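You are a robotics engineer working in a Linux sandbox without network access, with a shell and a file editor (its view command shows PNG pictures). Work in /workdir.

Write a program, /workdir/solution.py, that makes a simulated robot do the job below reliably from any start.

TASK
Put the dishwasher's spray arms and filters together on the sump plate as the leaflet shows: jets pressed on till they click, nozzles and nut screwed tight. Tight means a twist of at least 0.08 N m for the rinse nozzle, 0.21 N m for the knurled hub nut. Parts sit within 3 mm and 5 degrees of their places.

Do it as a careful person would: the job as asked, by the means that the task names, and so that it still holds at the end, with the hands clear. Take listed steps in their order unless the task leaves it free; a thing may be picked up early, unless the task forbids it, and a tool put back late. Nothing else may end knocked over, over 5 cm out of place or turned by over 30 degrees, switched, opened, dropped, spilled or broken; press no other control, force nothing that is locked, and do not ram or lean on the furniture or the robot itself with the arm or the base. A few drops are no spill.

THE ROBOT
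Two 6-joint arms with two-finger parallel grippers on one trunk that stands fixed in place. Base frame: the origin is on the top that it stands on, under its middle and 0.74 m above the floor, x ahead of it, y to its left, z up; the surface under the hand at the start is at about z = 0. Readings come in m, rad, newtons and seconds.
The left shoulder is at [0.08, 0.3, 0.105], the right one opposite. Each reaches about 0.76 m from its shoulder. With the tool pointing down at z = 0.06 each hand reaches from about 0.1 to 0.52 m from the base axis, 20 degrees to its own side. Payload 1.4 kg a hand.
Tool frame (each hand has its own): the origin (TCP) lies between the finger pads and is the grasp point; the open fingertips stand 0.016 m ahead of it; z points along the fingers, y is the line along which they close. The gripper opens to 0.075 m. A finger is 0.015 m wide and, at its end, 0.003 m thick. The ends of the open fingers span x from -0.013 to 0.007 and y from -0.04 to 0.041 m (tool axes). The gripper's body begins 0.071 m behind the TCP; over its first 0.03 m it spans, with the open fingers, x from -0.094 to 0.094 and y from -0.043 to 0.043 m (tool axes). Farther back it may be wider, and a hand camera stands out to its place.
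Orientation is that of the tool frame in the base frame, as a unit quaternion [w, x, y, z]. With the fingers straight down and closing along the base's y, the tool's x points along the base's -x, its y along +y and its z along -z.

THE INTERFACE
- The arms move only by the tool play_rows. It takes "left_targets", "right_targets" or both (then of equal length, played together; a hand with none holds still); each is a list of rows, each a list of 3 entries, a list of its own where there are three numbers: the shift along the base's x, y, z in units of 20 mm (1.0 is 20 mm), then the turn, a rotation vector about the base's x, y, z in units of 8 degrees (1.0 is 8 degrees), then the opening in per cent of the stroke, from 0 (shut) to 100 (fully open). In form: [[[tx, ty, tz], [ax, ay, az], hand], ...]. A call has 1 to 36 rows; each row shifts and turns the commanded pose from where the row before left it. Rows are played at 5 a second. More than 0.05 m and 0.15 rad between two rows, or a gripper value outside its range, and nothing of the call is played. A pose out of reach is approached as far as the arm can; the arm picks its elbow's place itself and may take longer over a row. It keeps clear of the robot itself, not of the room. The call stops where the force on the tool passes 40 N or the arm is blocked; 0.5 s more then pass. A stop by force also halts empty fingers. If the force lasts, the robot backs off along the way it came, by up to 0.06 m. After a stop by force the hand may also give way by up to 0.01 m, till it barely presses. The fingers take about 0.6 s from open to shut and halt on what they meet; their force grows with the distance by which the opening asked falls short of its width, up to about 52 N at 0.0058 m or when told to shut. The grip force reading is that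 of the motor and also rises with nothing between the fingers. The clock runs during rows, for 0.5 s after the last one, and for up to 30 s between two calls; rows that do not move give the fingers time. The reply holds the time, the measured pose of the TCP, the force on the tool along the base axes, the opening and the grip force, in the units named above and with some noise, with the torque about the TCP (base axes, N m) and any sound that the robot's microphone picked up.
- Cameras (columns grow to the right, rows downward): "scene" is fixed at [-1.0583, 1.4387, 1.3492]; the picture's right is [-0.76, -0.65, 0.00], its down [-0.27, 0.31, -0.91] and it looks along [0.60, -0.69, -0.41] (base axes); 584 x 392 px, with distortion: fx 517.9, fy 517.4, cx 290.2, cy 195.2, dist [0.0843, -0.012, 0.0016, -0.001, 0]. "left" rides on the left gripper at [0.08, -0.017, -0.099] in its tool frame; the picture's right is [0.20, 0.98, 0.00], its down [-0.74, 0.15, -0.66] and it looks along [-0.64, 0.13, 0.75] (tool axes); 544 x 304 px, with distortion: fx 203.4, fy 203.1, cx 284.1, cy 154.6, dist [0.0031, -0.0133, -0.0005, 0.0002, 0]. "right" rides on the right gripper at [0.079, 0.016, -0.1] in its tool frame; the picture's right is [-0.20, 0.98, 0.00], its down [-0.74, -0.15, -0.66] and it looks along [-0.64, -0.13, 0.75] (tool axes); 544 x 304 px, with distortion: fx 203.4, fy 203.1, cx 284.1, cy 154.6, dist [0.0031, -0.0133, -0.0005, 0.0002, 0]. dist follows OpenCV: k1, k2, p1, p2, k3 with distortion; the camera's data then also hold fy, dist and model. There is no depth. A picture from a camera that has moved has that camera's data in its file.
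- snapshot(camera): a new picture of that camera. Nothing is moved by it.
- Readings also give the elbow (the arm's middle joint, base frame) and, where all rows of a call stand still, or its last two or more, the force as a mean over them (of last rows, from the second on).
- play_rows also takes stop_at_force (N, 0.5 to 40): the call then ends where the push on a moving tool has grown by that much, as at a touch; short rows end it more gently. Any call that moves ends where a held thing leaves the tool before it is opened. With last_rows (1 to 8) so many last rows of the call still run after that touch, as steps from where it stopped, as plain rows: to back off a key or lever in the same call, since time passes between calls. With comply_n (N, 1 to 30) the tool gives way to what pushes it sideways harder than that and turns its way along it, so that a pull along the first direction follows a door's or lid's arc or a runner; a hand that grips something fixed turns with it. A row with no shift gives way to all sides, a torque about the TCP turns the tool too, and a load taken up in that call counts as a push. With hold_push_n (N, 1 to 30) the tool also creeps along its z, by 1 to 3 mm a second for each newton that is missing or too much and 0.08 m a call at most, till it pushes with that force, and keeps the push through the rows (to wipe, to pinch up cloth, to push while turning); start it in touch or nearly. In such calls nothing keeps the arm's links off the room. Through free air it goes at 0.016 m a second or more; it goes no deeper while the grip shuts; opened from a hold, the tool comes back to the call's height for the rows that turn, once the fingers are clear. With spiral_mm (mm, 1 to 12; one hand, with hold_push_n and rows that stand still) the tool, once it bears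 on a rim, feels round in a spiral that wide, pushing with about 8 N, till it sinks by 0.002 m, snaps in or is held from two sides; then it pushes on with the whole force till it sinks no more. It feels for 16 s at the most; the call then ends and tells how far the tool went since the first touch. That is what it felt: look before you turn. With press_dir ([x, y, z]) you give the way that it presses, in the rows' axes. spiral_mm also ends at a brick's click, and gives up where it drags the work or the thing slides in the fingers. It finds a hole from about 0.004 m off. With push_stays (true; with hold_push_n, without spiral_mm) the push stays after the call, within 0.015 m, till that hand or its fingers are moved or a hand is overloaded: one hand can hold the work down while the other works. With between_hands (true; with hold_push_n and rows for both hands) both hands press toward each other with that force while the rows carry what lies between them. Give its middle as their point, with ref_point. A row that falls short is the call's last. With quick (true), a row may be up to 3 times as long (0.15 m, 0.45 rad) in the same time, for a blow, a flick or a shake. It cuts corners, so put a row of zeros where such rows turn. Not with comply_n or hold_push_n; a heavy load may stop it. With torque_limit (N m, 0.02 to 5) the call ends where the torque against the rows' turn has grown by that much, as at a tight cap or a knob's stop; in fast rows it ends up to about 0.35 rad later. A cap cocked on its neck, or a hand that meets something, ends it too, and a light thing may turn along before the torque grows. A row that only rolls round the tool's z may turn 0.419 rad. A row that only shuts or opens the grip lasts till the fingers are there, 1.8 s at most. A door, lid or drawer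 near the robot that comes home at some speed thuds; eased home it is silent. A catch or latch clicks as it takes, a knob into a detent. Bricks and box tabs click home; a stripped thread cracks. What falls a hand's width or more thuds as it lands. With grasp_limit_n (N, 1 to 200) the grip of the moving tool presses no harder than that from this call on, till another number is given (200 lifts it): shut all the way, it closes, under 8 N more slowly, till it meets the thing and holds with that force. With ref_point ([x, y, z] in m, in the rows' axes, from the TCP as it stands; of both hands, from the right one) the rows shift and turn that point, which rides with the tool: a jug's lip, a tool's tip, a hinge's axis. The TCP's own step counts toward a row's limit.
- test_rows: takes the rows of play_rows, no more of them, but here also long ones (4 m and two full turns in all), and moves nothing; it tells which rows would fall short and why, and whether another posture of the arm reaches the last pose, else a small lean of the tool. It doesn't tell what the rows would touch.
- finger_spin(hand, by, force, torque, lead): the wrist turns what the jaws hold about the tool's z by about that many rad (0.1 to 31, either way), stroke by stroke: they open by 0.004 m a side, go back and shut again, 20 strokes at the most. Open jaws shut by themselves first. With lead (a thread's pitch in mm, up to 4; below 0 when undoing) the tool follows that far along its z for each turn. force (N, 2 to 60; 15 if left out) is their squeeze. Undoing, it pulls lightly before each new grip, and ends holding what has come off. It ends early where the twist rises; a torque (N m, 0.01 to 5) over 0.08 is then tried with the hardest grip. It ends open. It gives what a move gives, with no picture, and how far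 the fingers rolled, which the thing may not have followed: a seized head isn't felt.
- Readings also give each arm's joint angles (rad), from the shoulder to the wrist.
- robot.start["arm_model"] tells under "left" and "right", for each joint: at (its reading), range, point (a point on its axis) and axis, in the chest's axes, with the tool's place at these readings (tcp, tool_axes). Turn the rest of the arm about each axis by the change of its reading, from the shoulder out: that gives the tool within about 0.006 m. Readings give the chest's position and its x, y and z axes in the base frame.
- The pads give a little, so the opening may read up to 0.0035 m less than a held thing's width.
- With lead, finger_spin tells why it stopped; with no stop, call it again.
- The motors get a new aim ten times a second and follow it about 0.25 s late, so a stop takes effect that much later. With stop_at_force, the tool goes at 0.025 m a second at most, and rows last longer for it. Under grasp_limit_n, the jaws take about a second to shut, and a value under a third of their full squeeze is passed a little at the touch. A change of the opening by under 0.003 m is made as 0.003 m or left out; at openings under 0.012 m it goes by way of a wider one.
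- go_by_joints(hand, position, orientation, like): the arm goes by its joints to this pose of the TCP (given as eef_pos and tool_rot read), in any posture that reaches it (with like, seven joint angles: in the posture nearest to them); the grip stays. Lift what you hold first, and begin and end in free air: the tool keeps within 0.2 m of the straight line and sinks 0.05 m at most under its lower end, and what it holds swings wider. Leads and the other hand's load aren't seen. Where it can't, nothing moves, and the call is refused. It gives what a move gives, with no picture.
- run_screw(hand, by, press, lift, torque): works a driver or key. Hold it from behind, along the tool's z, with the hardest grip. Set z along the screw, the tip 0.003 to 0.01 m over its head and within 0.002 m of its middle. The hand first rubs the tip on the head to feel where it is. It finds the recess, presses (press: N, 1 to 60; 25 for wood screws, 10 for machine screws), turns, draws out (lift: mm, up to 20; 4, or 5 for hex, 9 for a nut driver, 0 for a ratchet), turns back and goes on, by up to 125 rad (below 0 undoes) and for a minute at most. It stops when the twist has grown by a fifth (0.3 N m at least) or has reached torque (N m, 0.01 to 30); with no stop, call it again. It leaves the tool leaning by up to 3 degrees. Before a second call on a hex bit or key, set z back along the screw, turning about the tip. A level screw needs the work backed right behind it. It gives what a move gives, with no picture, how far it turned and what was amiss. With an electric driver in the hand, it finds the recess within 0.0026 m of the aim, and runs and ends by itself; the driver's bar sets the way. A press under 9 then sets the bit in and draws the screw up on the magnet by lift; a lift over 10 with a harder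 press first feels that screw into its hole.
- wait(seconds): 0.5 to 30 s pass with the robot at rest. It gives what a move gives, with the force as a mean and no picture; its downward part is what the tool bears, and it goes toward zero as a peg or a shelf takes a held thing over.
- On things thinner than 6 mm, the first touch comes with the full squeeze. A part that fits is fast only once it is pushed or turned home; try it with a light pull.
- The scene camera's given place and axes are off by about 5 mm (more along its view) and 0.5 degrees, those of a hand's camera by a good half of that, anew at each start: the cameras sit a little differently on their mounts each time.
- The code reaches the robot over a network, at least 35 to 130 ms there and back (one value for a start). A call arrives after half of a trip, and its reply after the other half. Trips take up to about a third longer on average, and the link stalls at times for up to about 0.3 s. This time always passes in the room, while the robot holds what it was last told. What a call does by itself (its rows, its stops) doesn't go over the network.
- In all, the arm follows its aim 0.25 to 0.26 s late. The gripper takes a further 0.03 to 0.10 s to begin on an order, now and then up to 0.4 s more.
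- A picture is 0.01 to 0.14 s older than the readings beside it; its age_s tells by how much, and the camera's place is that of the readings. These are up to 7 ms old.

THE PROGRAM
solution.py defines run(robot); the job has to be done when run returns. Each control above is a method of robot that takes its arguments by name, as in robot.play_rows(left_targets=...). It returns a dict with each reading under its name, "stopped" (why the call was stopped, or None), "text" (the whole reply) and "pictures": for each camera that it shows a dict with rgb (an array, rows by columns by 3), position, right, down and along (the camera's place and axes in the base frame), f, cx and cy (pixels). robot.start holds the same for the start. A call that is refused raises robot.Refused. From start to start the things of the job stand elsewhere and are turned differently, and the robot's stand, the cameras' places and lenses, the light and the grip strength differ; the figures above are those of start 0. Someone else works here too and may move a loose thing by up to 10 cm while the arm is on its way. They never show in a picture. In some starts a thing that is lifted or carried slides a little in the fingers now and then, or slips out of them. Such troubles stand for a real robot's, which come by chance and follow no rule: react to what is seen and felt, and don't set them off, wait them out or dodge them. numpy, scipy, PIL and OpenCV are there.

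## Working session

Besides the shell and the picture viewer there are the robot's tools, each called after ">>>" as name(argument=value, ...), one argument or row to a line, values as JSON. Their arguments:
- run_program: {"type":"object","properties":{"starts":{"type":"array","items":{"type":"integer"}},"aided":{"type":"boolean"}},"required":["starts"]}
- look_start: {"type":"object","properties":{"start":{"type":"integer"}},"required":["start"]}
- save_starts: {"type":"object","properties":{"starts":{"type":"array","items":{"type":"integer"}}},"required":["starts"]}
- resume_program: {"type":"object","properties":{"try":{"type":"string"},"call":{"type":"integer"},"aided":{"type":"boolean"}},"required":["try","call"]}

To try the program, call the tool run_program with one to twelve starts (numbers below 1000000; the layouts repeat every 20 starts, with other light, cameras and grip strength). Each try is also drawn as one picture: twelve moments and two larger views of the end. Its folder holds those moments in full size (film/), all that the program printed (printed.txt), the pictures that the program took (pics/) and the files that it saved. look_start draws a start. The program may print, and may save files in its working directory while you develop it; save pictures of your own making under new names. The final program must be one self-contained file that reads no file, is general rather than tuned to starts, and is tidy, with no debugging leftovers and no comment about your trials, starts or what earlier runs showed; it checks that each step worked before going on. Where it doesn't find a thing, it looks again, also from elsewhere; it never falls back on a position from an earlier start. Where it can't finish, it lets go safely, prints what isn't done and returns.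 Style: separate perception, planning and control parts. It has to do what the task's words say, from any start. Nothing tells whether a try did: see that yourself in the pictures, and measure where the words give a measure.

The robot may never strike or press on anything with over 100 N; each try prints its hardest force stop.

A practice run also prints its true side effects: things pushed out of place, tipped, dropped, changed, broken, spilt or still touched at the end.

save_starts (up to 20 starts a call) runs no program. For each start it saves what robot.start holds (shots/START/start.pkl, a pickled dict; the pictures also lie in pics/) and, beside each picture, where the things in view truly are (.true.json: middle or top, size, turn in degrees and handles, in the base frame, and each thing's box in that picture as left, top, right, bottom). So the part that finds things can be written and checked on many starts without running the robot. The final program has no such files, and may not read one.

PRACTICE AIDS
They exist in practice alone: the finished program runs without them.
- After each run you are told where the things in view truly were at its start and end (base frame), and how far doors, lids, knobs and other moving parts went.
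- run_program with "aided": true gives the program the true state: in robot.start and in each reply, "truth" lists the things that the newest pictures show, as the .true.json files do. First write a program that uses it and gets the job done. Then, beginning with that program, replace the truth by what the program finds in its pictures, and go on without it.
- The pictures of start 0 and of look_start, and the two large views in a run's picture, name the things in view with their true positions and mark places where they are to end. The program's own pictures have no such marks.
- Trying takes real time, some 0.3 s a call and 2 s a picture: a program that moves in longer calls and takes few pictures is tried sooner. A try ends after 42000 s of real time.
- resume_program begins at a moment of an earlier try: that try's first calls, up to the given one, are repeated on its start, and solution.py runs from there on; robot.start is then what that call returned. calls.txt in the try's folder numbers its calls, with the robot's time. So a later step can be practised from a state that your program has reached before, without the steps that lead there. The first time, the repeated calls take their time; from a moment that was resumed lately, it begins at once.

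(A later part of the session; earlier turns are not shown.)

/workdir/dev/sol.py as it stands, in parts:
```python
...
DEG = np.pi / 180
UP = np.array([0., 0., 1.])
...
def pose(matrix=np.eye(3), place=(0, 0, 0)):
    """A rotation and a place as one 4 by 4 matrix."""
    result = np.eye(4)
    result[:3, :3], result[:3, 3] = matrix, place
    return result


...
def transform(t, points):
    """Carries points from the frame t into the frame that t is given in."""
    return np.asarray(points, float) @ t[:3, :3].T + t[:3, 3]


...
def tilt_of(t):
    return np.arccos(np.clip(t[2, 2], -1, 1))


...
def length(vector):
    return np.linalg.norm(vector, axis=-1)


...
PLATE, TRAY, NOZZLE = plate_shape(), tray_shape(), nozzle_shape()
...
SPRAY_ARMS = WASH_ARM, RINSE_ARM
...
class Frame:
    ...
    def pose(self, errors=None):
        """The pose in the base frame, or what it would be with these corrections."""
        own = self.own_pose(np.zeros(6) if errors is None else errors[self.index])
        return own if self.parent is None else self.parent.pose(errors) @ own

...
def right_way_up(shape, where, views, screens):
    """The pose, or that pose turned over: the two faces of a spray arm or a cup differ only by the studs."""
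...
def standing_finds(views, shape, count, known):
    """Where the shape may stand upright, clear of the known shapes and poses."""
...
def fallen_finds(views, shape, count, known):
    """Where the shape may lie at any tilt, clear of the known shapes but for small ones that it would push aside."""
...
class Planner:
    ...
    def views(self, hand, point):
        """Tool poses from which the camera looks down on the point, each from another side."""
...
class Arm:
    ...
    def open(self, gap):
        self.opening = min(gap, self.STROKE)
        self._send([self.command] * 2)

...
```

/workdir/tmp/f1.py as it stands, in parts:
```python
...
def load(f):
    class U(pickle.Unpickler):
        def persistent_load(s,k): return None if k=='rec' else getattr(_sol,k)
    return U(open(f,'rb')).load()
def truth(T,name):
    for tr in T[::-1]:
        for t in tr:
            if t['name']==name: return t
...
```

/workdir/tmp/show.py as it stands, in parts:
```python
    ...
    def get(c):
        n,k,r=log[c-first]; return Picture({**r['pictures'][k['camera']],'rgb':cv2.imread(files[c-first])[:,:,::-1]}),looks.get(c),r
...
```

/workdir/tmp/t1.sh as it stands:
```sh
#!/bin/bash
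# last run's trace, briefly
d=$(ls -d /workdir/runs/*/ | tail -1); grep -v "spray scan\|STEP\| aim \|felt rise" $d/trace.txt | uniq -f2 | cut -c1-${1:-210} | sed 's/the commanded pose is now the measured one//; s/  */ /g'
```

>>> resume_program(
  try="036_start27",
  call=518,
  aided=true,
)

```text
start 27: the program crashed; ended at 1131 s after 169 calls; force stops 0; side effects: none; picture: runs/044_start27/film.png
truly, at the start (base frame, m): sump plate middle [0.327, -0.03, 0.07], turned -91.0 degrees; filter cup middle [0.45, 0.345, 0.025], turned -90.0 degrees; filter cup middle [0.445, -0.335, 0.025], turned -90.0 degrees; overflow pipe middle [0.445, -0.402, 0.051], turned -90.0 degrees; bearing bush middle [0.388, 0.368, 0.01], turned -90.0 degrees; wash arm middle [0.35, 0.228, 0.017], turned 0.0 degrees; spacer sleeve middle [0.393, 0.32, 0.016], turned -75.0 degrees; rinse arm middle [0.35, -0.265, 0.015], turned 0.0 degrees; top collar middle [0.36, -0.342, 0.008], turned -90.0 degrees; knurled hub nut middle [0.36, -0.404, 0.012], turned -90.0 degrees; wash jet middle [0.242, 0.37, 0.013], turned -90.0 degrees; wash jet middle [0.242, 0.315, 0.013], turned -90.0 degrees; wash jet middle [0.288, 0.37, 0.013], turned -90.0 degrees; wash jet middle [0.288, 0.315, 0.013], turned -90.0 degrees; wash jet middle [0.334, 0.37, 0.013], turned -90.0 degrees; wash jet middle [0.336, 0.285, 0.013], turned -148.0 degrees
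truly, at the end (base frame, m): sump plate middle [0.327, -0.03, 0.07], turned -91.0 degrees; filter cup middle [0.293, 0.043, 0.029], turned -104.0 degrees; filter cup middle [0.29, -0.101, 0.029], turned -91.0 degrees; overflow pipe middle [0.382, -0.163, 0.055], turned -37.0 degrees; bearing bush middle [0.327, -0.03, 0.058], turned -151.0 degrees; wash arm middle [0.327, -0.031, 0.077], turned -90.0 degrees; spacer sleeve middle [0.327, -0.03, 0.094], turned -126.0 degrees; rinse arm middle [0.207, -0.077, 0.011], turned -93.0 degrees; top collar middle [0.361, -0.346, 0.008], turned -89.0 degrees; knurled hub nut middle [0.362, -0.408, 0.012], turned -89.0 degrees; wash jet middle [0.327, 0.08, 0.09], turned -156.0 degrees; wash jet middle [0.327, 0.047, 0.09], turned -168.0 degrees; wash jet middle [0.327, 0.014, 0.09], turned -146.0 degrees; wash jet middle [0.327, -0.142, 0.09], turned -156.0 degrees; wash jet middle [0.327, -0.109, 0.09], turned -161.0 degrees; wash jet middle [0.327, -0.076, 0.09], turned 170.0 degrees
["run"](Robot())
  File "solution.py", line 3, in run
    def run(robot): harness(robot,resume=(36,518,27),body=series(12,[.15,.3,.45],[30,50,20],seed=3))
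                    ~~~~~~~^^^^^^^^^^^^^^^^^^^^^^^^^^^^^^^^^^^^^^^^^^^^^^^^^^^^^^^^^^^^^^^^^^^^^^^^^
  File "/workdir/dev/wrap.py", line 94, in harness
    if body: return body(job)
                    ~~~~^^^^^
  File "/workdir/dev/drops.py", line 26, in body
    job.persist(job.fill,seat); job.persist(job.fasten,seat)
    ~~~~~~~~~~~^^^^^^^^^^^^^^^
  File "/workdir/dev/sol.py", line 2251, in persist
    return step(seat)
  File "/workdir/dev/wrap.py", line 25, in f
    try: r=f0(self,*a,**k)
           ~~^^^^^^^^^^^^^
  File "/workdir/dev/sol.py", line 2303, in fill
    self.stand_up(parts[len(self.plans_tried) % len(parts)], seat)
    ~~~~~~~~~~~~~^^^^^^^^^^^^^^^^^^^^^^^^^^^^^^^^^^^^^^^^^^^^^^^^^
  File "/workdir/dev/sol.py", line 2291, in stand_up
    fitting.leave()
    ~~~~~~~~~~~~~^^
  File "/workdir/dev/sol.py", line 2197, in leave
    self.set_down()
    ~~~~~~~~~~~~~^^
  File "/workdir/dev/wrap.py", line 25, in f
    try: r=f0(self,*a,**k)
           ~~^^^^^^^^^^^^^
  File "/workdir/dev/sol.py", line 2188, in set_down
    for goal in [*self.station.planner.set_downs(arm.hand, part, self.grip.width + 9)[:4], *self.ways_back]:
                  ~~~~~~~~~~~~~~~~~~~~~~~~~~~~~~^^^^^^^^^^^^^^^^^^^^^^^^^^^^^^^^^^^^^
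  File "/workdir/dev/sol.py", line 1370, in set_downs
    costs = (self._costs(hand, tools, (0, 28), opening) + 120 / room.clip(25, 70)
             ~~~~~~~~~~~^^^^^^^^^^^^^^^^^^^^^^^^^^^^^^^
  File "/workdir/dev/sol.py", line 1291, in _costs
    postures, margins = hand.posture_for(np.array([shifted(tools, rise * UP) for rise in rises]))
                        ~~~~~~~~~~~~~~~~^^^^^^^^^^^^^^^^^^^^^^^^^^^^^^^^^^^^^^^^^^^^^^^^^^^^^^^^^
  File "/workdir/dev/sol.py", line 639, in posture_for
    posture, found = self.kinematics.solve(goal, None if near is None else near + self.joints.offsets)
                     ~~~~~~~~~~~~~~~~~~~~~^^^^^^^^^^^^^^^^^^^^^^^^^^^^^^^^^^^^^^^^^^^^^^^^^^^^^^^^^^^^
  File "/workdir/dev/sol.py", line 157, in solve
    if np.abs(miss).max() < 1e-5:
       ~~~~~~~~~~~~~~~~^^
    return umr_maximum(a, axis, None, out, keepdims, initial, where)
ValueError: zero-size array to reduction operation maximum which has no identity
```

```bash
cd /workdir && tmp/t1.sh 180
```

```text
[519 751s] plan right cost 4.9 lean 15 take 0 fit 34 swing 0 from [ 348. -265. 4.]
[527 760s] took ['0.40/0.80', '0.42/0.81', 'grip'] gap 28.2 fit 0.42 in hand [ 3.87 -0.1 18.23]
[530 765s] DROP rinse arm at [ 353. -273. 83.]
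[544 787s] studs 0.15
[544 787s] identify 4 views: arm(348,-274) middle [ 348. -274. 15.] tilt 0 rating 0.34 (true [ 350. -274.] z[ 4. 26.] yaw 3.0 tilt 0)
[544 787s] plan right cost 4.9 lean 15 take 2 fit 34 swing 0 from [ 348. -274. 4.]
[552 827s] took ['0.39/0.81', '0.42/0.81', 'grip'] gap 28.2 fit 0.44 in hand [ 2.5 -0.19 18.42]
[555 834s] DROP rinse arm at [ 339. -246. 118.]
[569 858s] studs 0.14
[569 858s] identify 4 views: arm(346,-261) middle [ 347. -262. 15.] tilt 0 rating 0.35 (true [ 348. -261.] z[ 4. 26.] yaw 8.0 tilt 0)
[569 858s] plan right cost 4.9 lean 15 take 8 fit 34 swing 0 from [ 347. -262. 4.]
[580 900s] took ['0.40/0.81', '0.42/0.81', 'grip'] gap 28.2 fit 0.45 in hand [ 1.13 -0.07 18.46]
[583 906s] DROP rinse arm at [ 330. -200. 146.]
[584 908s] robot: ['heard: thud']
[597 929s] studs 0.01
[597 929s] identify 4 views: arm(340,-248) middle [ 339. -241. 14.] tilt 134 rating 0.31F (true [ 340. -241.] z[-5. 37.] yaw 13.0 tilt 136)
[597 929s] plan right cost 3.2 lean 0 take 13 fit 0 swing 0 from [ 341. -248. 21.]
[619 984s] took ['0.31/0.93', '0.35/0.88', 'grip', 'grip', 'grip'] gap 13.6 fit 0.04 in hand [-68.93 -4.93 -3.6 ]
[620 986s] TROUBLE in go : there is no free way for the right hand
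[621 992s] TROUBLE in go : the right arm did not get to its goal
[634 1017s] handed over to left gap 13.8 fit 0.13 [256. -55. 272.] (true [256. -52.] z[153. 367.] yaw 1.0 tilt 121)
[640 1028s] set down at [139. 56. 11.] tilt 1 lean 174 (true [145. 65.] z[-7. 37.] yaw -82.0 tilt 89)
[652 1045s] studs -0.03
[652 1045s] identify 4 views: arm(140,65) middle [136. 65. 10.] tilt 158 rating 0.28F (true [145. 66.] z[ 0. 29.] yaw -82.0 tilt 90)
[652 1045s] TROUBLE in fill : no hand can bring the rinse arm to its seat
[652 1045s] plan left cost 3.3 lean -10 take -82 fit 0 swing 0 from [140. 66. 20.]
[667 1093s] took ['0.25/0.82', '0.27/0.79', 'grip', 'grip'] gap 20.8 fit 0.00 in hand [-68.79 4.53 -8.97]
[681 1124s] handed over to left gap 22.0 fit 0.20 [271. 51. 227.] (true [271. 46.] z[106. 344.] yaw 86.0 tilt 89)
[687 1130s] CRASH Traceback (most recent call last):
 File "/workdir/dev/wrap.py", line 94, in harness
 if body: return body(job)
 ~~~~^^^^^
 File "/workdir/dev/drops.py", line 26, in body
 job.persist(job.fill,seat); job.persist(job.fasten,seat)
 File "/workdir/dev/sol.py", line 2251, in persist
 return step(seat)
 File "/workdir/dev/wrap.py", line 25, in f
 try: r=f0(self,*a,**k)
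 File "/workdir/dev/sol.py", line 2303, in fill
 self.stand_up(parts[len(self.plans_tried) % len(parts)], seat)
 ~~~~~~~~~~~~~^^^^^^^^^^^^^^^^^^^^^^^^^^^^^^^^^^^^^^^^^^^^^^^^^
 File "/workdir/dev/sol.py", line 2291, in stand_up
 fitting.leave()
 File "/workdir/dev/sol.py", line 2197, in leave
 self.set_down()
 File "/workdir/dev/wrap.py", line 25, in f
 try: r=f0(self,*a,**k)
 File "/workdir/dev/sol.py", line 2188, in set_down
 for goal in [*self.station.planner.set_downs(arm.hand, part, self.grip.width + 9)[:4], *self.ways_back]:
 ~~~~~~~~~~~~~~~~~~~~~~~~~~~~~~^^^^^^^^^^^^^^^^^^^^^^^^^^^^^^^^^^^^^
 File "/workdir/dev/sol.py", line 1370, in set_downs
 costs = (self._costs(hand, tools, (0, 28), opening) + 120 / room.clip(25, 70)
 ~~~~~~~~~~~^^^^^^^^^^^^^^^^^^^^^^^^^^^^^^^
 File "/workdir/dev/sol.py", line 1291, in _costs
 postures, margins = hand.posture_for(np.array([shifted(tools, rise * UP) for rise in rises]))
 ~~~~~~~~~~~~~~~~^^^^^^^^^^^^^^^^^^^^^^^^^^^^^^^^^^^^^^^^^^^^^^^^^^^^^^^^^
 File "/workdir/dev/sol.py", line 639, in posture_for
 posture, found = self.kinematics.solve(goal, None if near is None else near + self.joints.offsets)
 ~~~~~~~~~~~~~~~~~~~~~^^^^^^^^^^^^^^^^^^^^^^^^^^^^^^^^^^^^^^^^^^^^^^^^^^^^^^^^^^^^
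 File "/workdir/dev/sol.py", line 157, in solve
 if np.abs(miss).max() < 1e-5:
 ~~~~~~~~~~~~~~~~^^
 return umr_maximum(a, axis, None, out, keepdims, initial, where)
ValueError: zero-size array to reduction operation maximum which has no identity

[687 1130s] END cpu 223
```

```bash
cd /workdir && sed -n '135,$p' src/60_planner.py; sed -n '/def solve/,/def margin/p' src/15_kinematics.py; grep -n "WASH_ARM\|RINSE_ARM\|STUDS" src/20_shapes.py; sed -n '/def spray_arm/,/^$/p;/def resting_tilts/,/^$/p;/def lying/,/^$/p' src/20_shapes.py
```

```text
    STEP = 10 * DEG
    ROOM = 18.  # kept from everything on the way
    BENCH = (130, -190, 0), (200, 190, 0)           # the free table between the robot and the plate
    SIGHTLINE = rotation([0, -25 * DEG, 0]) @ UP    # in the tool frame; the camera sees past the fingers this way

    def __init__(self, scene):
        self.scene, self.unseen = scene, [(UNSEEN, np.eye(4))]

    def _obstacles(self, ignoring):
        return (self.unseen + self.scene.fixtures
                + [(SHOULDER, upright(*hand.kinematics.base[:2])) for hand in self.scene.hands.values()]
                + [(thing.shape, thing.pose()) for thing in self.scene.things if thing not in ignoring])

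    def clearance(self, hand, tools, gap, ignoring=(), loaded=False):
        """How near the hand, and what it holds if loaded, comes to anything at each of these poses."""
        load = [thing for thing in self.scene.things if thing.rides_on(hand.tool)]
        bodies, obstacles = [(hand_shapes(hand.side, gap)[1], tools)], self._obstacles([*ignoring, *load])
        if loaded:
            bodies += [(thing.shape, tools @ thing.local) for thing in load]
            obstacles += [(hand_shapes(other.side, other.gap)[1], other.tool.pose())
                          for other in self.scene.hands.values() if other is not hand]
        result = np.full(len(tools), 60.)
        for body, poses in bodies:
            points = body.points @ np.swapaxes(poses[:, :3, :3], 1, 2) + poses[:, None, :3, 3]
            result = np.minimum(result, points[..., 2].min(1))
            low, high = points.min(1), points.max(1)
            for obstacle, where in obstacles:
                others = transform(where, obstacle.points)
                near = np.all((others.min(0) < high + 25) & (others.max(0) > low - 25), axis=1)
                if near.any():
                    inward = obstacle.distance(transform(inverse(where), points[near])).min(1)
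                    outward = body.distance((others - poses[near, None, :3, 3]) @ poses[near, :3, :3]).min(1)
                    result[near] = np.min([result[near], inward, outward], axis=0)
        return result

    def _costs(self, hand, tools, rises, gap, ignoring=(), least_room=.5):
        """What speaks against each tool pose, which must also be reached when risen by each of the rises."""
        postures, margins = hand.posture_for(np.array([shifted(tools, rise * UP) for rise in rises]))
        margins, costs = margins.min(0), np.full(len(tools), np.inf)
        reach = length(tools[:, :2, 3] - hand.kinematics.base[:2])
        able = margins > 3 * DEG
        if able.any():
            room = self.clearance(hand, shifted(tools[able], rises[0] * UP), gap, ignoring)
            costs[able] = (np.where(room > least_room, 3 / room.clip(.5, 10), np.inf)
                           + 15 * DEG / margins[able].clip(0, .35)
                           + .5 * postures[0, able, 5] ** 2 + (reach[able] / 400) ** 2)
        return costs + (lean_of(tools) / (28 * DEG)) ** 2

    def _best_headings(self, hand, part, where, rises, swing=0.):
        """For each lean, the cost of holding the part at this pose with the best heading, and that heading."""
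        grip, steps = GRIPS[part.shape], round(swing / self.STEP)
        headings = np.arange(0, 2 * np.pi - 1e-6, self.STEP) if swing else grip.headings(where)
        heading, lean = (each.ravel() for each in np.meshgrid(headings, self.LEANS))
        costs = self._costs(hand, grip.tools(where, heading, lean), rises, grip.opening, [part], 3. if swing else .5)
        costs = np.mean([np.roll(costs.reshape(len(self.LEANS), -1), k, 1) for k in range(-steps, steps + 1)], axis=0)
        return costs.min(1), headings[costs.argmin(1)]

    def _plans(self, part, side, costs, takings, fittings, swing=0.):
        return [Plan(cost, part, side, *rest, swing) for cost, *rest in zip(costs, self.LEANS, takings, fittings)
                if np.isfinite(cost)]

    def bringings(self, parts, seat):
        """The ways to bring one of these parts, if it stands nearly upright, to the seat."""
        swing, plans = Thread.START / 2 * (seat.shape in THREADS), []
        for side, hand in self.scene.hands.items():
            fitting_costs, fittings = self._best_headings(hand, parts[0], seat.pose(),
                                                          (max(seat.low, 0), seat.entry + 12), swing)
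            for part in (part for part in parts if tilt_of(part.pose()) < 25 * DEG):
                costs, takings = self._best_headings(hand, part, part.pose(), (1.5, 30))
                plans += self._plans(part, side, costs + fitting_costs, takings, fittings, swing)
        return plans

    def fastenings(self, seat):
        """The ways to press or screw the part on this seat. Every stroke begins with the fingers on two flats."""
        swings, plans = {60 * DEG: 0, 30 * DEG: 3} if seat.shape in THREADS else {0: 0}, []
        for (side, hand), (swing, extra) in product(self.scene.hands.items(), swings.items()):
            costs, fittings = self._best_headings(hand, seat.part, seat.pose(), (seat.low, 25), swing)
            past_flats = (fittings + swing - yaw_of(seat.part.pose())) % (GRIPS[seat.shape].period or 1e-9)
            takings = fittings + swing - past_flats
            plans += self._plans(seat.part, side, costs + extra, takings, fittings, swing)
        return plans

    def pickups(self, part):
        """The ways to pick up a part that has fallen over or lies awkwardly, leaning toward its foot."""
        shape, where, plans = part.shape, part.pose(), []
        long, leans = shape in SPRAY_ARMS, np.arange(-50, 51, 10) * DEG
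        axis = where[:3, 0 if long else 2]
        headings = np.arctan2(axis[1], axis[0]) + np.arange(0, 360, 30 if axis[2] > .9 else 180) * DEG
        points = [(share * shape.reach, 0, max(.4 * shape.height, shape.height - 30))
                  for share in ((0,) if not long else (.6, -.6, .8, -.8) if upturned(part) else (0, .3, -.3, .7, -.7))]
        for (side, hand), point, heading, rise in product(self.scene.hands.items(), points, headings, (0, 3)):
            grip = BodyGrip(part, point, heading, rise)
            tools = grip.tools(where, heading, leans)
            slants = np.arccos(np.clip(-tools[:, :3, 2] @ where[:3, 2], -1, 1)) * (not upturned(part))
            costs = (self._costs(hand, tools, (1.5, 30), grip.opening, [part])
                     + (slants / (30 * DEG)) ** 2 + abs(point[0]) / 40 + rise / 4)
            plans += [Plan(cost, part, side, lean, heading, grip=grip)
                      for cost, lean in zip(costs, leans) if np.isfinite(cost)]
        return plans

    def set_downs(self, hand, part, opening, count=1500):
        """Tool poses, the best first, that set the held part on a free spot of the table, as upright as may be."""
        random, shape, up = self.scene.random, part.shape, part.pose()[:3, 2]
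        righting = np.cross(up, UP) / max(length(up[:2]), 1e-9) * tilt_of(part.pose())
        turns = (Rotation.from_rotvec(random.uniform(0, 2 * np.pi, (count, 1)) * UP)
                 * Rotation.from_rotvec(random.uniform(.4, 1.4, (count, 1)).clip(None, 1) * righting))
        tools = np.tile(np.eye(4), (count, 1, 1))
        tools[:, :3, :3] = turns.as_matrix() @ hand.tool.pose()[:3, :3]
        tools[:, :3, 3] = random.uniform(*self.BENCH, (count, 3)) - tools[:, :3, :3] @ part.local[:3, 3]
        points = np.vstack([transform(part.local, shape.points), hand_shapes(hand.side, opening)[0].points])
        tools[:, 2, 3] = 2 - (tools[:, 2, :3] @ points.T).min(1)
        poses = tools @ part.local
        patches = shape.patch @ np.swapaxes(poses[:, :3, :3], 1, 2) + poses[:, None, :3, 3]
        room = np.min([other.distance(transform(inverse(there), patches)).min(1)
                       for other, there in self._obstacles([part])], axis=0)
        tools, poses, room = (each[(room > 25) & (tools[:, 2, 2] < -.5)] for each in (tools, poses, room))
        costs = (self._costs(hand, tools, (0, 28), opening) + 120 / room.clip(25, 70)
                 + (np.arccos(poses[:, 2, 2].clip(-1, 1)) / (6 * DEG)) ** 2)
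        return tools[np.argsort(costs)[:np.isfinite(costs).sum()]]

    def handovers(self, giver, taker, part, count=3000):
        """The ways, the best first, to pass a spray arm on: the giver's pose, and the taker's in the part's frame."""
        random, grip = self.scene.random, GRIPS[part.shape]
        poses = np.tile(np.eye(4), (count, 1, 1))
        poses[:, :3, :3] = Rotation.random(count, random).as_matrix()
        poses[:, :3, 3] = random.uniform((180, -80, 200), (340, 80, 340), (count, 3))
        holds = grip.tools(np.eye(4), random.integers(2, size=count) * np.pi, random.integers(5, size=count) * 5 * DEG)
        givings, backed = poses @ inverse(part.local), pose(place=-45 * UP)
        margins = np.min([hand.posture_for(np.array([tools, tools @ backed]))[1]
                          for hand, tools in ((giver, givings), (taker, poses @ holds))], axis=(0, 1))
        fingers = hand_shapes(taker.side, grip.opening)[0].points
        for i in np.argsort(poses[:, 2, 3] / 600 - margins.clip(None, .5)):
            room = hand_shapes(giver.side, giver.gap)[1].distance(transform(part.local @ holds[i], fingers)).min()
            if margins[i] > 5 * DEG and room > 12:
                yield givings[i], holds[i]

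    def nudges(self, seats, axis, angle):
        """The ways to turn a spray arm about its axis with the fingers around the part on one of these seats."""
        plans = []
        for seat, (side, hand) in ((seat, each) for seat in seats for each in self.scene.hands.items()):
            grip, riders = GRIPS[seat.shape], [thing for thing in self.scene.things if thing.rides_on(seat.on)]
            along = yaw_of(seat.pose()) + np.array([-25, 0, 25, 155, 180, 205]) * DEG
            heading, lean = (each.ravel() for each in np.meshgrid(along, self.LEANS))
            tools = grip.tools(seat.pose(), heading, lean)
            costs = (self._costs(hand, tools, (0, 30), grip.opening, [seat.part])
                     + self._costs(hand, turned(tools, axis, angle * UP), (0, 30), grip.opening, riders))
            plans += [Plan(cost, seat.part, side, *rest) for cost, *rest in zip(costs, lean, heading, heading + angle)
                      if np.isfinite(cost)]
        return plans

    def views(self, hand, point):
        """Tool poses from which the camera looks down on the point, each from another side."""
        heading, lean, height = (each.ravel() for each in np.meshgrid(
            np.arange(24) * 15 * DEG, np.arange(0, 31, 10) * DEG, point[2] + np.array([135, 180])))
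        tools = tool_pose(np.multiply.outer(height, UP), heading, lean)
        eyes, rays = (tools @ hand.camera.local)[:, :3, 3], tools[:, :3, :3] @ self.SIGHTLINE
        tools = shifted(tools, point - eyes - rays * ((point[2] - eyes[:, 2]) / rays[:, 2])[:, None])
        costs = self._costs(hand, tools, (0,), hand.gap, least_room=self.ROOM) + (height < point[2] + 150) * .3
        costs[length(tools[:, :2, 3] - hand.kinematics.base[:2]) < 140] = np.inf
        while np.isfinite(costs).any():
            best = costs.argmin()
            yield tools[best]
            costs += 3 * np.exp(-(wrap(heading - heading[best]) / (35 * DEG)) ** 2)
            costs[best] = np.inf

    def _detours(self, hand, posture):
        """The posture itself, and others above it and nearer to the shoulder."""
        tool = hand.tool_at(posture)
        point, heading, lean = transform(tool, PAD), heading_of(tool), lean_of(tool)
        inward = np.r_[hand.kinematics.base[:2] - point[:2], 0]
        detours = [posture]
        for rise, back in ((20, 0), (45, 0), (80, 0), (120, 0), (170, 0), (40, .2), (90, .2), (150, .3)):
            tools = tool_pose(point + rise * UP + back * inward, heading, lean + np.arange(0, 41, 8) * DEG)
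            postures, margins = hand.posture_for(tools, np.tile(posture, (len(tools), 1)))
            detours += list(postures[margins > DEG][:1])
        return detours

    def _ways_out(self, hand, start, least_room, count=150):
        """The start itself; then ever longer ways of small random steps, by which to get out of a tight place."""
        random, ways, origin = self.scene.random, [(0., [start])], hand.tool_at(start)[:3, 3]
        for _ in range(25):
            yield ways[-1][1]
            stems = [ways[int(len(ways) * share ** .2)][1] for share in random.random(count)]
            tips = np.array([stem[-1] for stem in stems])
            tools = hand.tool_at(tips) @ [twist(step) for step in random.standard_normal((count, 6)) * spread(9, 3)]
            postures, margins = hand.posture_for(tools, tips)
            room = np.min([self.clearance(hand, each, hand.gap, loaded=True)
                           for each in (tools, hand.tool_at((tips + postures) / 2))], axis=0)
            merits = length(tools[:, :3, 3] - origin) / 4 + tools[:, 2, 3] / 2 + room.clip(None, 25)
            possible = np.flatnonzero((margins > DEG) & (room > least_room))
            ways += [(merits[i], stems[i] + [postures[i]]) for i in possible]
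            ways.sort(key=lambda way: way[0])

    def path(self, hand, goal):
        """Postures through which the hand, with what it holds, gets to the goal posture untouched."""
        start = hand.joints.posture
        ends = hand.tool_at(np.array([start, goal]))
        end_room = self.clearance(hand, ends, hand.gap, loaded=True)
        known = {}

        def is_free(a, b, growth):
            """Whether the room along a stretch grows by so much with the distance from the path's ends."""
            key = a.tobytes() + b.tobytes()
            if key not in known:
                tools = hand.tool_at(np.linspace(a, b, int(length(b - a) / .03) + 3))
                known[key] = (length(tools[:, None, :3, 3] - ends[:, :3, 3]),
                              self.clearance(hand, tools, hand.gap, loaded=True))
            distances, room = known[key]
            return np.all(room >= (end_room - 1 + growth * distances).min(1).clip(None, self.ROOM))

        arrivals = self._detours(hand, goal)
        for way in self._ways_out(hand, start, min(end_room[0] - 1, 4)):
            departures = self._detours(hand, way[-1])
            routes = [(way[-1], a, b, goal) for a in departures for b in arrivals]
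            routes.sort(key=lambda route: length(np.diff(route, axis=0)).sum())
            for growth, route in product((.15, .06, .02), routes):
                if all(is_free(route[i], route[i + 1], growth) for i in (2, 0, 1)):
                    return way[1:] + [b for a, b in zip(route, route[1:]) if a is not b] or [goal]
            if sum(is_free(way[-1], a, .02) for a in departures) > 6:
                break
        raise Trouble('there is no free way for the %s hand' % hand.side)
    def solve(self, goal, posture=None):
        """The posture that brings the tool to the goal, and whether there is one."""
        if posture is None:
            outward = goal[..., :2, 3] - self.base[:2]
            heading = np.arctan2(outward[..., 1], outward[..., 0])
            posture = np.broadcast_to(self.home, (*heading.shape, 6)).copy()
            posture[..., 0] = self.axes[0, 2] * heading
            posture[..., 5] = self.axes[0, 2] * wrap(heading - np.arctan2(-goal[..., 0, 1], goal[..., 1, 1]))
        for _ in range(25):
            tool = self.tool(posture)
            turn = rotation_vector((goal[..., :3, :3] @ np.swapaxes(tool[..., :3, :3], -1, -2)).reshape(-1, 3, 3))
            miss = np.concatenate([(goal - tool)[..., :3, 3] / 200, turn.reshape(*tool.shape[:-2], 3)], -1)
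            if np.abs(miss).max() < 1e-5:
                break
            jacobian = self.jacobian(posture, tool[..., :3, 3]) / np.array([200, 200, 200, 1, 1, 1])[:, None]
            transposed = np.swapaxes(jacobian, -1, -2)
            step = np.linalg.solve(transposed @ jacobian + 1e-4 * np.eye(6), transposed @ miss[..., None])[..., 0]
            posture = posture + step / np.maximum(1, length(step) / .5)[..., None]
        return posture, np.abs(miss).max(-1) < 1e-3

    def margin(self, posture):
204:JET_STUDS, NOZZLE_STUDS = (45., 78., 111.), (58., 106.3)
216:WASH_ARM = spray_arm_shape('wash arm', 'blue', 19.8, 7.6, 1.7, 17.6, 124.4, (15.5, 10.6), JET_STUDS, 3.8, 25.3)
217:RINSE_ARM = spray_arm_shape('rinse arm', 'grey', 14.7, 7.9, .3, 13.7, 117.5, (6.3, 6.3), NOZZLE_STUDS, 2.3, 21.4)
220:SPRAY_ARMS = WASH_ARM, RINSE_ARM
    def lying(self, tilt):
        """The pose at which it lies so tilted on a level floor, with its middle over the origin."""
        where = pose(rotation([tilt, 0, 0])) @ pose(place=-self.middle)
        return pose(place=-transform(where, self.points)[:, 2].min() * UP) @ where if tilt else np.eye(4)

def spray_arm_shape(name, colour, hub, bore, foot, height, reach, widths, studs, stud_radius, stud_top):
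    """A hub with two blades, on which studs stand at the given distances from the middle."""
    solids = [Round(foot, height, hub, bore=bore)]
    root = np.sqrt(hub ** 2 - widths[0] ** 2)
    for side in (1, -1):
        blade = side * np.array([(root, -widths[0]), (reach, -widths[1]), (reach, widths[1]), (root, widths[0])])
        solids.append(Block.prism(blade, foot, height, *(polygon_edge(blade, z, closed=False) for z in (foot, height))))
        solids += [Round(height, stud_top, stud_radius, at=(side * x, 0), shows='top sides') for x in studs]
    patch = [(side * x, 0, height / 2) for side in (1, -1) for x in np.linspace(hub + 5, reach - 8, 8)]
    return Shape(name, colour, solids, patch, np.pi)

def resting_tilts(shape):
    """A fallen part stands or lies on its side, or rests on a rim or its shoulders; a spray arm can lie any way."""
    others = [45, 135, 180] if shape in SPRAY_ARMS else {CUP: [30, 132], NOZZLE: [132]}.get(shape, [])
    return np.array([0, 90] + others) * DEG
```

```bash
cd /workdir; sed -n '/^\[597/,/^\[687/p' runs/044_start27/trace.txt | cut -c1-170; python3 - <<'E'
import pickle
L=pickle.load(open('/workdir/runs/044_start27/log.pkl','rb'))
for i,(n,k,r) in enumerate(L):
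    c=518+i
    if 598<=c<=641 and 't' in r: print(c,n[:4],[x[:5] for x in k if 'targ' in x or x=='camera'],k.get('camera',''),round(r['left_finger_gap']*1e3,1),round(r['right_finger_gap']*1e3,1),r['stopped'] or '',end=' | ')
E
cat tmp/show.py | head -20; git -C /workdir status 2>/dev/null | head -1; diff <(cat src/*.py) dev/sol.py && echo built
```

```text
[597 929s]   studs 0.01
[597 929s] identify 4 views: arm(340,-248) middle [ 339. -241.   14.] tilt 134 rating 0.31F (true [ 340. -241.] z[-5. 37.] yaw 13.0 tilt 136)
[597 929s] STEP 12 rinse arm fill cpu 159
[597 929s]  plan right cost 3.2 lean 0 take 13 fit 0 swing 0 from [ 341. -248.   21.]
[619 984s]  took ['0.31/0.93', '0.35/0.88', 'grip', 'grip', 'grip'] gap 13.6 fit 0.04 in hand [-68.93  -4.93  -3.6 ]
[620 986s]   TROUBLE in go : there is no free way for the right hand
[621 992s]   TROUBLE in go : the right arm did not get to its goal
[634 1017s]  handed over to left gap 13.8 fit 0.13 [256. -55. 272.] (true [256. -52.] z[153. 367.] yaw 1.0 tilt 121)
[640 1028s]  set down at [139.  56.  11.] tilt 1 lean 174 (true [145.  65.] z[-7. 37.] yaw -82.0 tilt 89)
[652 1045s]   studs -0.03
[652 1045s] identify 4 views: arm(140,65) middle [136.  65.  10.] tilt 158 rating 0.28F (true [145.  66.] z[ 0. 29.] yaw -82.0 tilt 90)
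[652 1045s]   TROUBLE in fill : no hand can bring the rinse arm to its seat
[652 1045s] STEP 12 rinse arm fill cpu 216
[652 1045s]  plan left cost 3.3 lean -10 take -82 fit 0 swing 0 from [140.  66.  20.]
[667 1093s]  took ['0.25/0.82', '0.27/0.79', 'grip', 'grip'] gap 20.8 fit 0.00 in hand [-68.79   4.53  -8.97]
[681 1124s]  handed over to left gap 22.0 fit 0.20 [271.  51. 227.] (true [271.  46.] z[106. 344.] yaw 86.0 tilt 89)
[687 1130s] CRASH Traceback (most recent call last):
598 play ['right']  34.4 34.2  | 599 play ['right']  34.4 34.2  | 601 play ['right']  34.4 34.2  | 603 play ['right']  34.4 34.2  | 604 play ['right']  34.4 18.6  | 606 play ['right']  34.4 34.6  | 607 play ['right']  34.4 34.4  | 608 play ['right']  34.4 34.4  | 609 play ['right']  34.4 34.4  | 610 play ['right']  34.4 34.4  | 611 play ['right']  34.4 13.6  | 613 play ['right']  34.4 33.6  | 614 play ['right']  34.4 33.6  | 615 play ['right']  34.4 33.6  | 616 play ['right']  34.4 33.6  | 617 play ['right']  34.4 33.6  | 618 play ['right']  34.4 13.6  | 620 play ['right']  34.4 13.6  | 621 play ['right']  34.4 13.6  | 622 play ['right']  34.4 13.6  | 623 play ['left_']  74.4 13.6  | 624 play ['left_']  74.4 13.6  | 626 play ['left_']  74.4 13.6  | 628 play ['left_']  74.4 13.6  | 630 play ['left_']  74.4 13.6  | 631 play ['left_']  28.4 13.6  | 632 play ['right']  13.8 74.8  | 633 play ['right']  13.8 74.8  | 634 play ['right']  13.8 74.8  | 635 play ['left_']  13.8 74.8  | 636 play ['left_']  13.8 74.8  | 638 play ['left_']  13.8 74.8  | 640 play ['left_']  13.8 74.8  | 641 play ['left_']  13.8 74.8  | """show.py run start scale crop(x0,y0,x1,y1|all) calls... : pictures with the estimated things drawn"""
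import sys; sys.path.insert(0,'/workdir/dev')
from dbg import *
import glob,os
def pictures(run,s):
    d='/workdir/runs/%03d_start%d'%(run,s); log=pickle.load(open(d+'/log.pkl','rb')); looks={l[0]:l for l in pickle.load(open(d+'/looks.pkl','rb'))}
    first=int(open(d+'/first.txt').read()) if os.path.exists(d+'/first.txt') else 0
    files=sorted((f for f in glob.glob(d+'/pics/*.png') if '/000_' not in f and 'scene' not in f),key=lambda f:int(os.path.basename(f).split('_')[0]))
    snaps=[i for i,x in enumerate(log) if x[0]=='snapshot']; files=dict(zip(snaps[::-1],files[::-1]))
    def get(c):
        n,k,r=log[c-first]; return Picture({**r['pictures'][k['camera']],'rgb':cv2.imread(files[c-first])[:,:,::-1]}),looks.get(c),r
    return get,[i+first for i in snaps]
ALL={**SH,'tray':TRAY}
def draw(pic,look,s,crop,edges=True):
    im=cv2.resize(pic.rgb[:,:,::-1].astype('u1'),None,fx=s,fy=s,interpolation=cv2.INTER_CUBIC)
    if look and edges:
        _,side,cam,tool,gap,things=look
        sc=[(ALL[n],p) for n,p,f,se in things]+[(hand_shapes(side,gap)[0],tool)]
        for x in sc:
            si=Sight(pic,cam,*x,[o for o in sc if o is not x and o[0] is not TRAY])
built
```

```bash
cd /workdir/tmp && cat > o2.py <<'E'
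from f1 import *
rows=[]
for f in sorted(glob.glob('/workdir/runs/*/views_*.pkl')):
    try: sc,views,things,T=load(f)
    except Exception as e: continue
    S=things[0].shape
    if S not in SPRAY_ARMS or len(things)>1: continue
    t=truth(T,S.name)
    if not t: continue
    c=np.array(t['centre'])*1e3
    if length(c[:2]-views[0].centre[:2])>views[0].radius+10: continue
    rows.append((f,S.name,t['tilt']))
print(len(rows)); 
for n in ('wash arm','rinse arm'): print(n,sorted(r[2] for r in rows if r[1]==n))
pickle.dump(rows,open('armviews.pkl','wb'))
E
python3 o2.py
```

```text
31
wash arm [0, 0, 0, 0, 2, 90, 90, 129, 129, 143, 143]
rinse arm [0, 0, 0, 0, 0, 2, 3, 3, 11, 90, 136, 154, 154, 154, 177, 180, 180, 180, 180, 180]
```

```bash
cd /workdir/tmp && cat > o3.py <<'E'
from f1 import *
rows=pickle.load(open('armviews.pkl','rb')); k=int(sys.argv[1]); out={}
for f,name,tilt in rows[k::2]:
    sc,views,things,T=load(f); S=things[0].shape; t=truth(T,S.name)
    sc.fixtures=getattr(sc,'fixtures',[])
    known=[(x.shape,x.pose()) for x in sc.things if x.shape is not TRAY]
    fs=sorted(fallen_finds(views,S,1,known)+standing_finds(views,S,1,known),key=lambda f:-f.rating)
    out[f]=[(x.pose,x.rating) for x in fs]
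    w=right_way_up(S,fs[0].pose,views,known)
    print(f[14:],name,'true',tilt,np.array(t['centre'])*1e3,'found %d'%(tilt_of(w)/DEG),transform(w,S.height/2*UP).round(),[(round(tilt_of(x.pose)/DEG),round(float(x.rating),2)) for x in fs[:5]],flush=True)
pickle.dump(out,open('armfinds%d.pkl'%k,'wb'))
E
(OMP_NUM_THREADS=1 python3 o3.py 0 > o3_0.txt & OMP_NUM_THREADS=1 python3 o3.py 1 > o3_1.txt; wait); cat o3_0.txt o3_1.txt | sort -k2,2 -k5,5n | sed 's/  */ /g'
```

```text
Still running in the background as job /tmp/bash_jobs.1000/b9b1bddb780e (pid 11800).
```

```bash
cat /tmp/bash_jobs.1000/b9b1bddb780e/stdout | cut -c1-190; cat /tmp/bash_jobs.1000/b9b1bddb780e/stderr | tail -5
```

```text
029_start18/views_658.pkl rinse arm true 0 [153. -21. 11.] found 0 [152. -18. 11.] [(0, 0.36), (0, 0.36), (0, 0.36), (0, 0.36), (175, 0.32)]
029_start18/views_722.pkl rinse arm true 0 [151. 37. 11.] found 0 [153. 40. 11.] [(0, 0.41), (0, 0.41), (0, 0.39), (0, 0.38), (179, 0.37)]
036_start26/views_586.pkl rinse arm true 0 [ 347. -227. 15.] found 0 [ 348. -226. 15.] [(0, 0.35), (173, 0.33), (175, 0.33), (175, 0.33), (175, 0.33)]
044_start27/views_544.pkl rinse arm true 0 [ 350. -274. 15.] found 0 [ 348. -274. 15.] [(0, 0.34), (0, 0.32), (178, 0.31), (178, 0.31), (179, 0.31)]
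044_start27/views_569.pkl rinse arm true 0 [ 348. -261. 15.] found 0 [ 347. -261. 15.] [(0, 0.35), (0, 0.35), (180, 0.32), (180, 0.31), (180, 0.31)]
029_start18/views_776.pkl rinse arm true 2 [272. -17. 23.] found 2 [273. -14. 22.] [(177, 0.25), (177, 0.25), (2, 0.24), (2, 0.24), (2, 0.24)]
029_start18/views_801.pkl rinse arm true 3 [267. -25. 23.] found 94 [265. -27. 18.] [(94, 0.23), (91, 0.22), (0, 0.12)]
029_start18/views_808.pkl rinse arm true 3 [267. -25. 23.] found 2 [268. -22. 22.] [(3, 0.26), (97, 0.22), (86, 0.14), (53, 0.12), (4, 0.12)]
029_start18/views_750.pkl rinse arm true 11 [228. -12. 20.] found 22 [228. -9. 20.] [(158, 0.28), (156, 0.28), (157, 0.28), (156, 0.28), (155, 0.27)]
044_start27/views_652.pkl rinse arm true 90 [145. 66. 14.] found 86 [145. 67. 14.] [(86, 0.29), (160, 0.29), (161, 0.29), (159, 0.28), (161, 0.28)]
044_start27/views_597.pkl rinse arm true 136 [ 340. -241. 16.] found 134 [ 339. -241. 14.] [(134, 0.31), (134, 0.31), (133, 0.31), (135, 0.31), (134, 0.31)]
028_start18/views_580.pkl rinse arm true 154 [ 310. -144. 19.] found 159 [ 311. -140. 18.] [(159, 0.27), (160, 0.27), (160, 0.27), (161, 0.27), (160, 0.27)]
028_start18/views_679.pkl rinse arm true 154 [ 309. -137. 19.] found 162 [ 311. -133. 18.] [(163, 0.29), (164, 0.28), (159, 0.28), (158, 0.28), (158, 0.28)]
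029_start18/views_581.pkl rinse arm true 154 [ 313. -143. 19.] found 159 [ 313. -140. 18.] [(160, 0.28), (160, 0.28), (159, 0.28), (161, 0.28), (160, 0.28)]
029_start18/views_683.pkl rinse arm true 177 [238. -39. 16.] found 175 [238. -37. 15.] [(176, 0.34), (176, 0.34), (175, 0.34), (176, 0.34), (176, 0.34)]
028_start18/views_624.pkl rinse arm true 180 [ 309. -140. 19.] found 179 [ 309. -139. 19.] [(180, 0.29), (180, 0.28), (179, 0.28), (177, 0.28), (178, 0.28)]
028_start18/views_652.pkl rinse arm true 180 [ 309. -140. 19.] found 177 [ 310. -138. 19.] [(177, 0.27), (177, 0.27), (176, 0.27), (176, 0.27), (176, 0.27)]
028_start18/views_708.pkl rinse arm true 180 [ 309. -136. 19.] found 176 [ 310. -133. 18.] [(176, 0.27), (177, 0.27), (177, 0.27), (178, 0.27), (177, 0.27)]
028_start18/views_733.pkl rinse arm true 180 [ 308. -137. 19.] found 177 [ 310. -134. 19.] [(178, 0.27), (176, 0.27), (177, 0.27), (176, 0.27), (176, 0.27)]
029_start18/views_613.pkl rinse arm true 180 [ 313. -143. 19.] found 177 [ 314. -141. 19.] [(178, 0.28), (178, 0.28), (179, 0.28), (178, 0.28), (179, 0.28)]
037_start24/views_205.pkl wash arm true 0 [363. 52. 26.] found 0 [364. 54. 25.] [(179, 0.43), (180, 0.42), (180, 0.42), (180, 0.42), (180, 0.42)]
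038_start24/views_302.pkl wash arm true 0 [143. -35. 13.] found 0 [146. -32. 13.] [(0, 0.45), (0, 0.45), (0, 0.45), (179, 0.44), (179, 0.44)]
042_start151/views_261.pkl wash arm true 0 [142. 22. 13.] found 0 [146. 16. 13.] [(0, 0.47), (0, 0.47), (180, 0.46), (179, 0.45), (180, 0.45)]
043_start151/views_259.pkl wash arm true 0 [139. -43. 13.] found 0 [140. -44. 13.] [(0, 0.47), (0, 0.44), (179, 0.44), (179, 0.44), (180, 0.44)]
037_start24/views_181.pkl wash arm true 2 [368. 163. 25.] found 1 [368. 166. 24.] [(178, 0.39), (178, 0.39), (178, 0.39), (178, 0.39), (178, 0.39)]
038_start24/views_243.pkl wash arm true 90 [359. 8. 27.] found 90 [360. 11. 27.] [(91, 0.32), (90, 0.31), (91, 0.31), (90, 0.31), (91, 0.31)]
038_start24/views_272.pkl wash arm true 90 [122. -54. 19.] found 90 [122. -51. 18.] [(90, 0.43), (90, 0.43), (90, 0.43), (90, 0.43), (90, 0.43)]
037_start24/views_234.pkl wash arm true 129 [449. 31. 18.] found 130 [450. 35. 18.] [(130, 0.3), (131, 0.3), (129, 0.3), (131, 0.29), (131, 0.29)]
037_start24/views_251.pkl wash arm true 129 [449. 31. 18.] found 128 [449. 34. 19.] [(129, 0.37), (129, 0.37), (129, 0.37), (129, 0.37), (129, 0.37)]
042_start151/views_216.pkl wash arm true 143 [396. 244. 19.] found 143 [397. 243. 21.] [(144, 0.39), (143, 0.39), (144, 0.39), (143, 0.39), (144, 0.39)]
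043_start151/views_216.pkl wash arm true 143 [396. 244. 19.] found 144 [394. 246. 20.] [(144, 0.38), (144, 0.38), (144, 0.38), (144, 0.38), (144, 0.38)]
```

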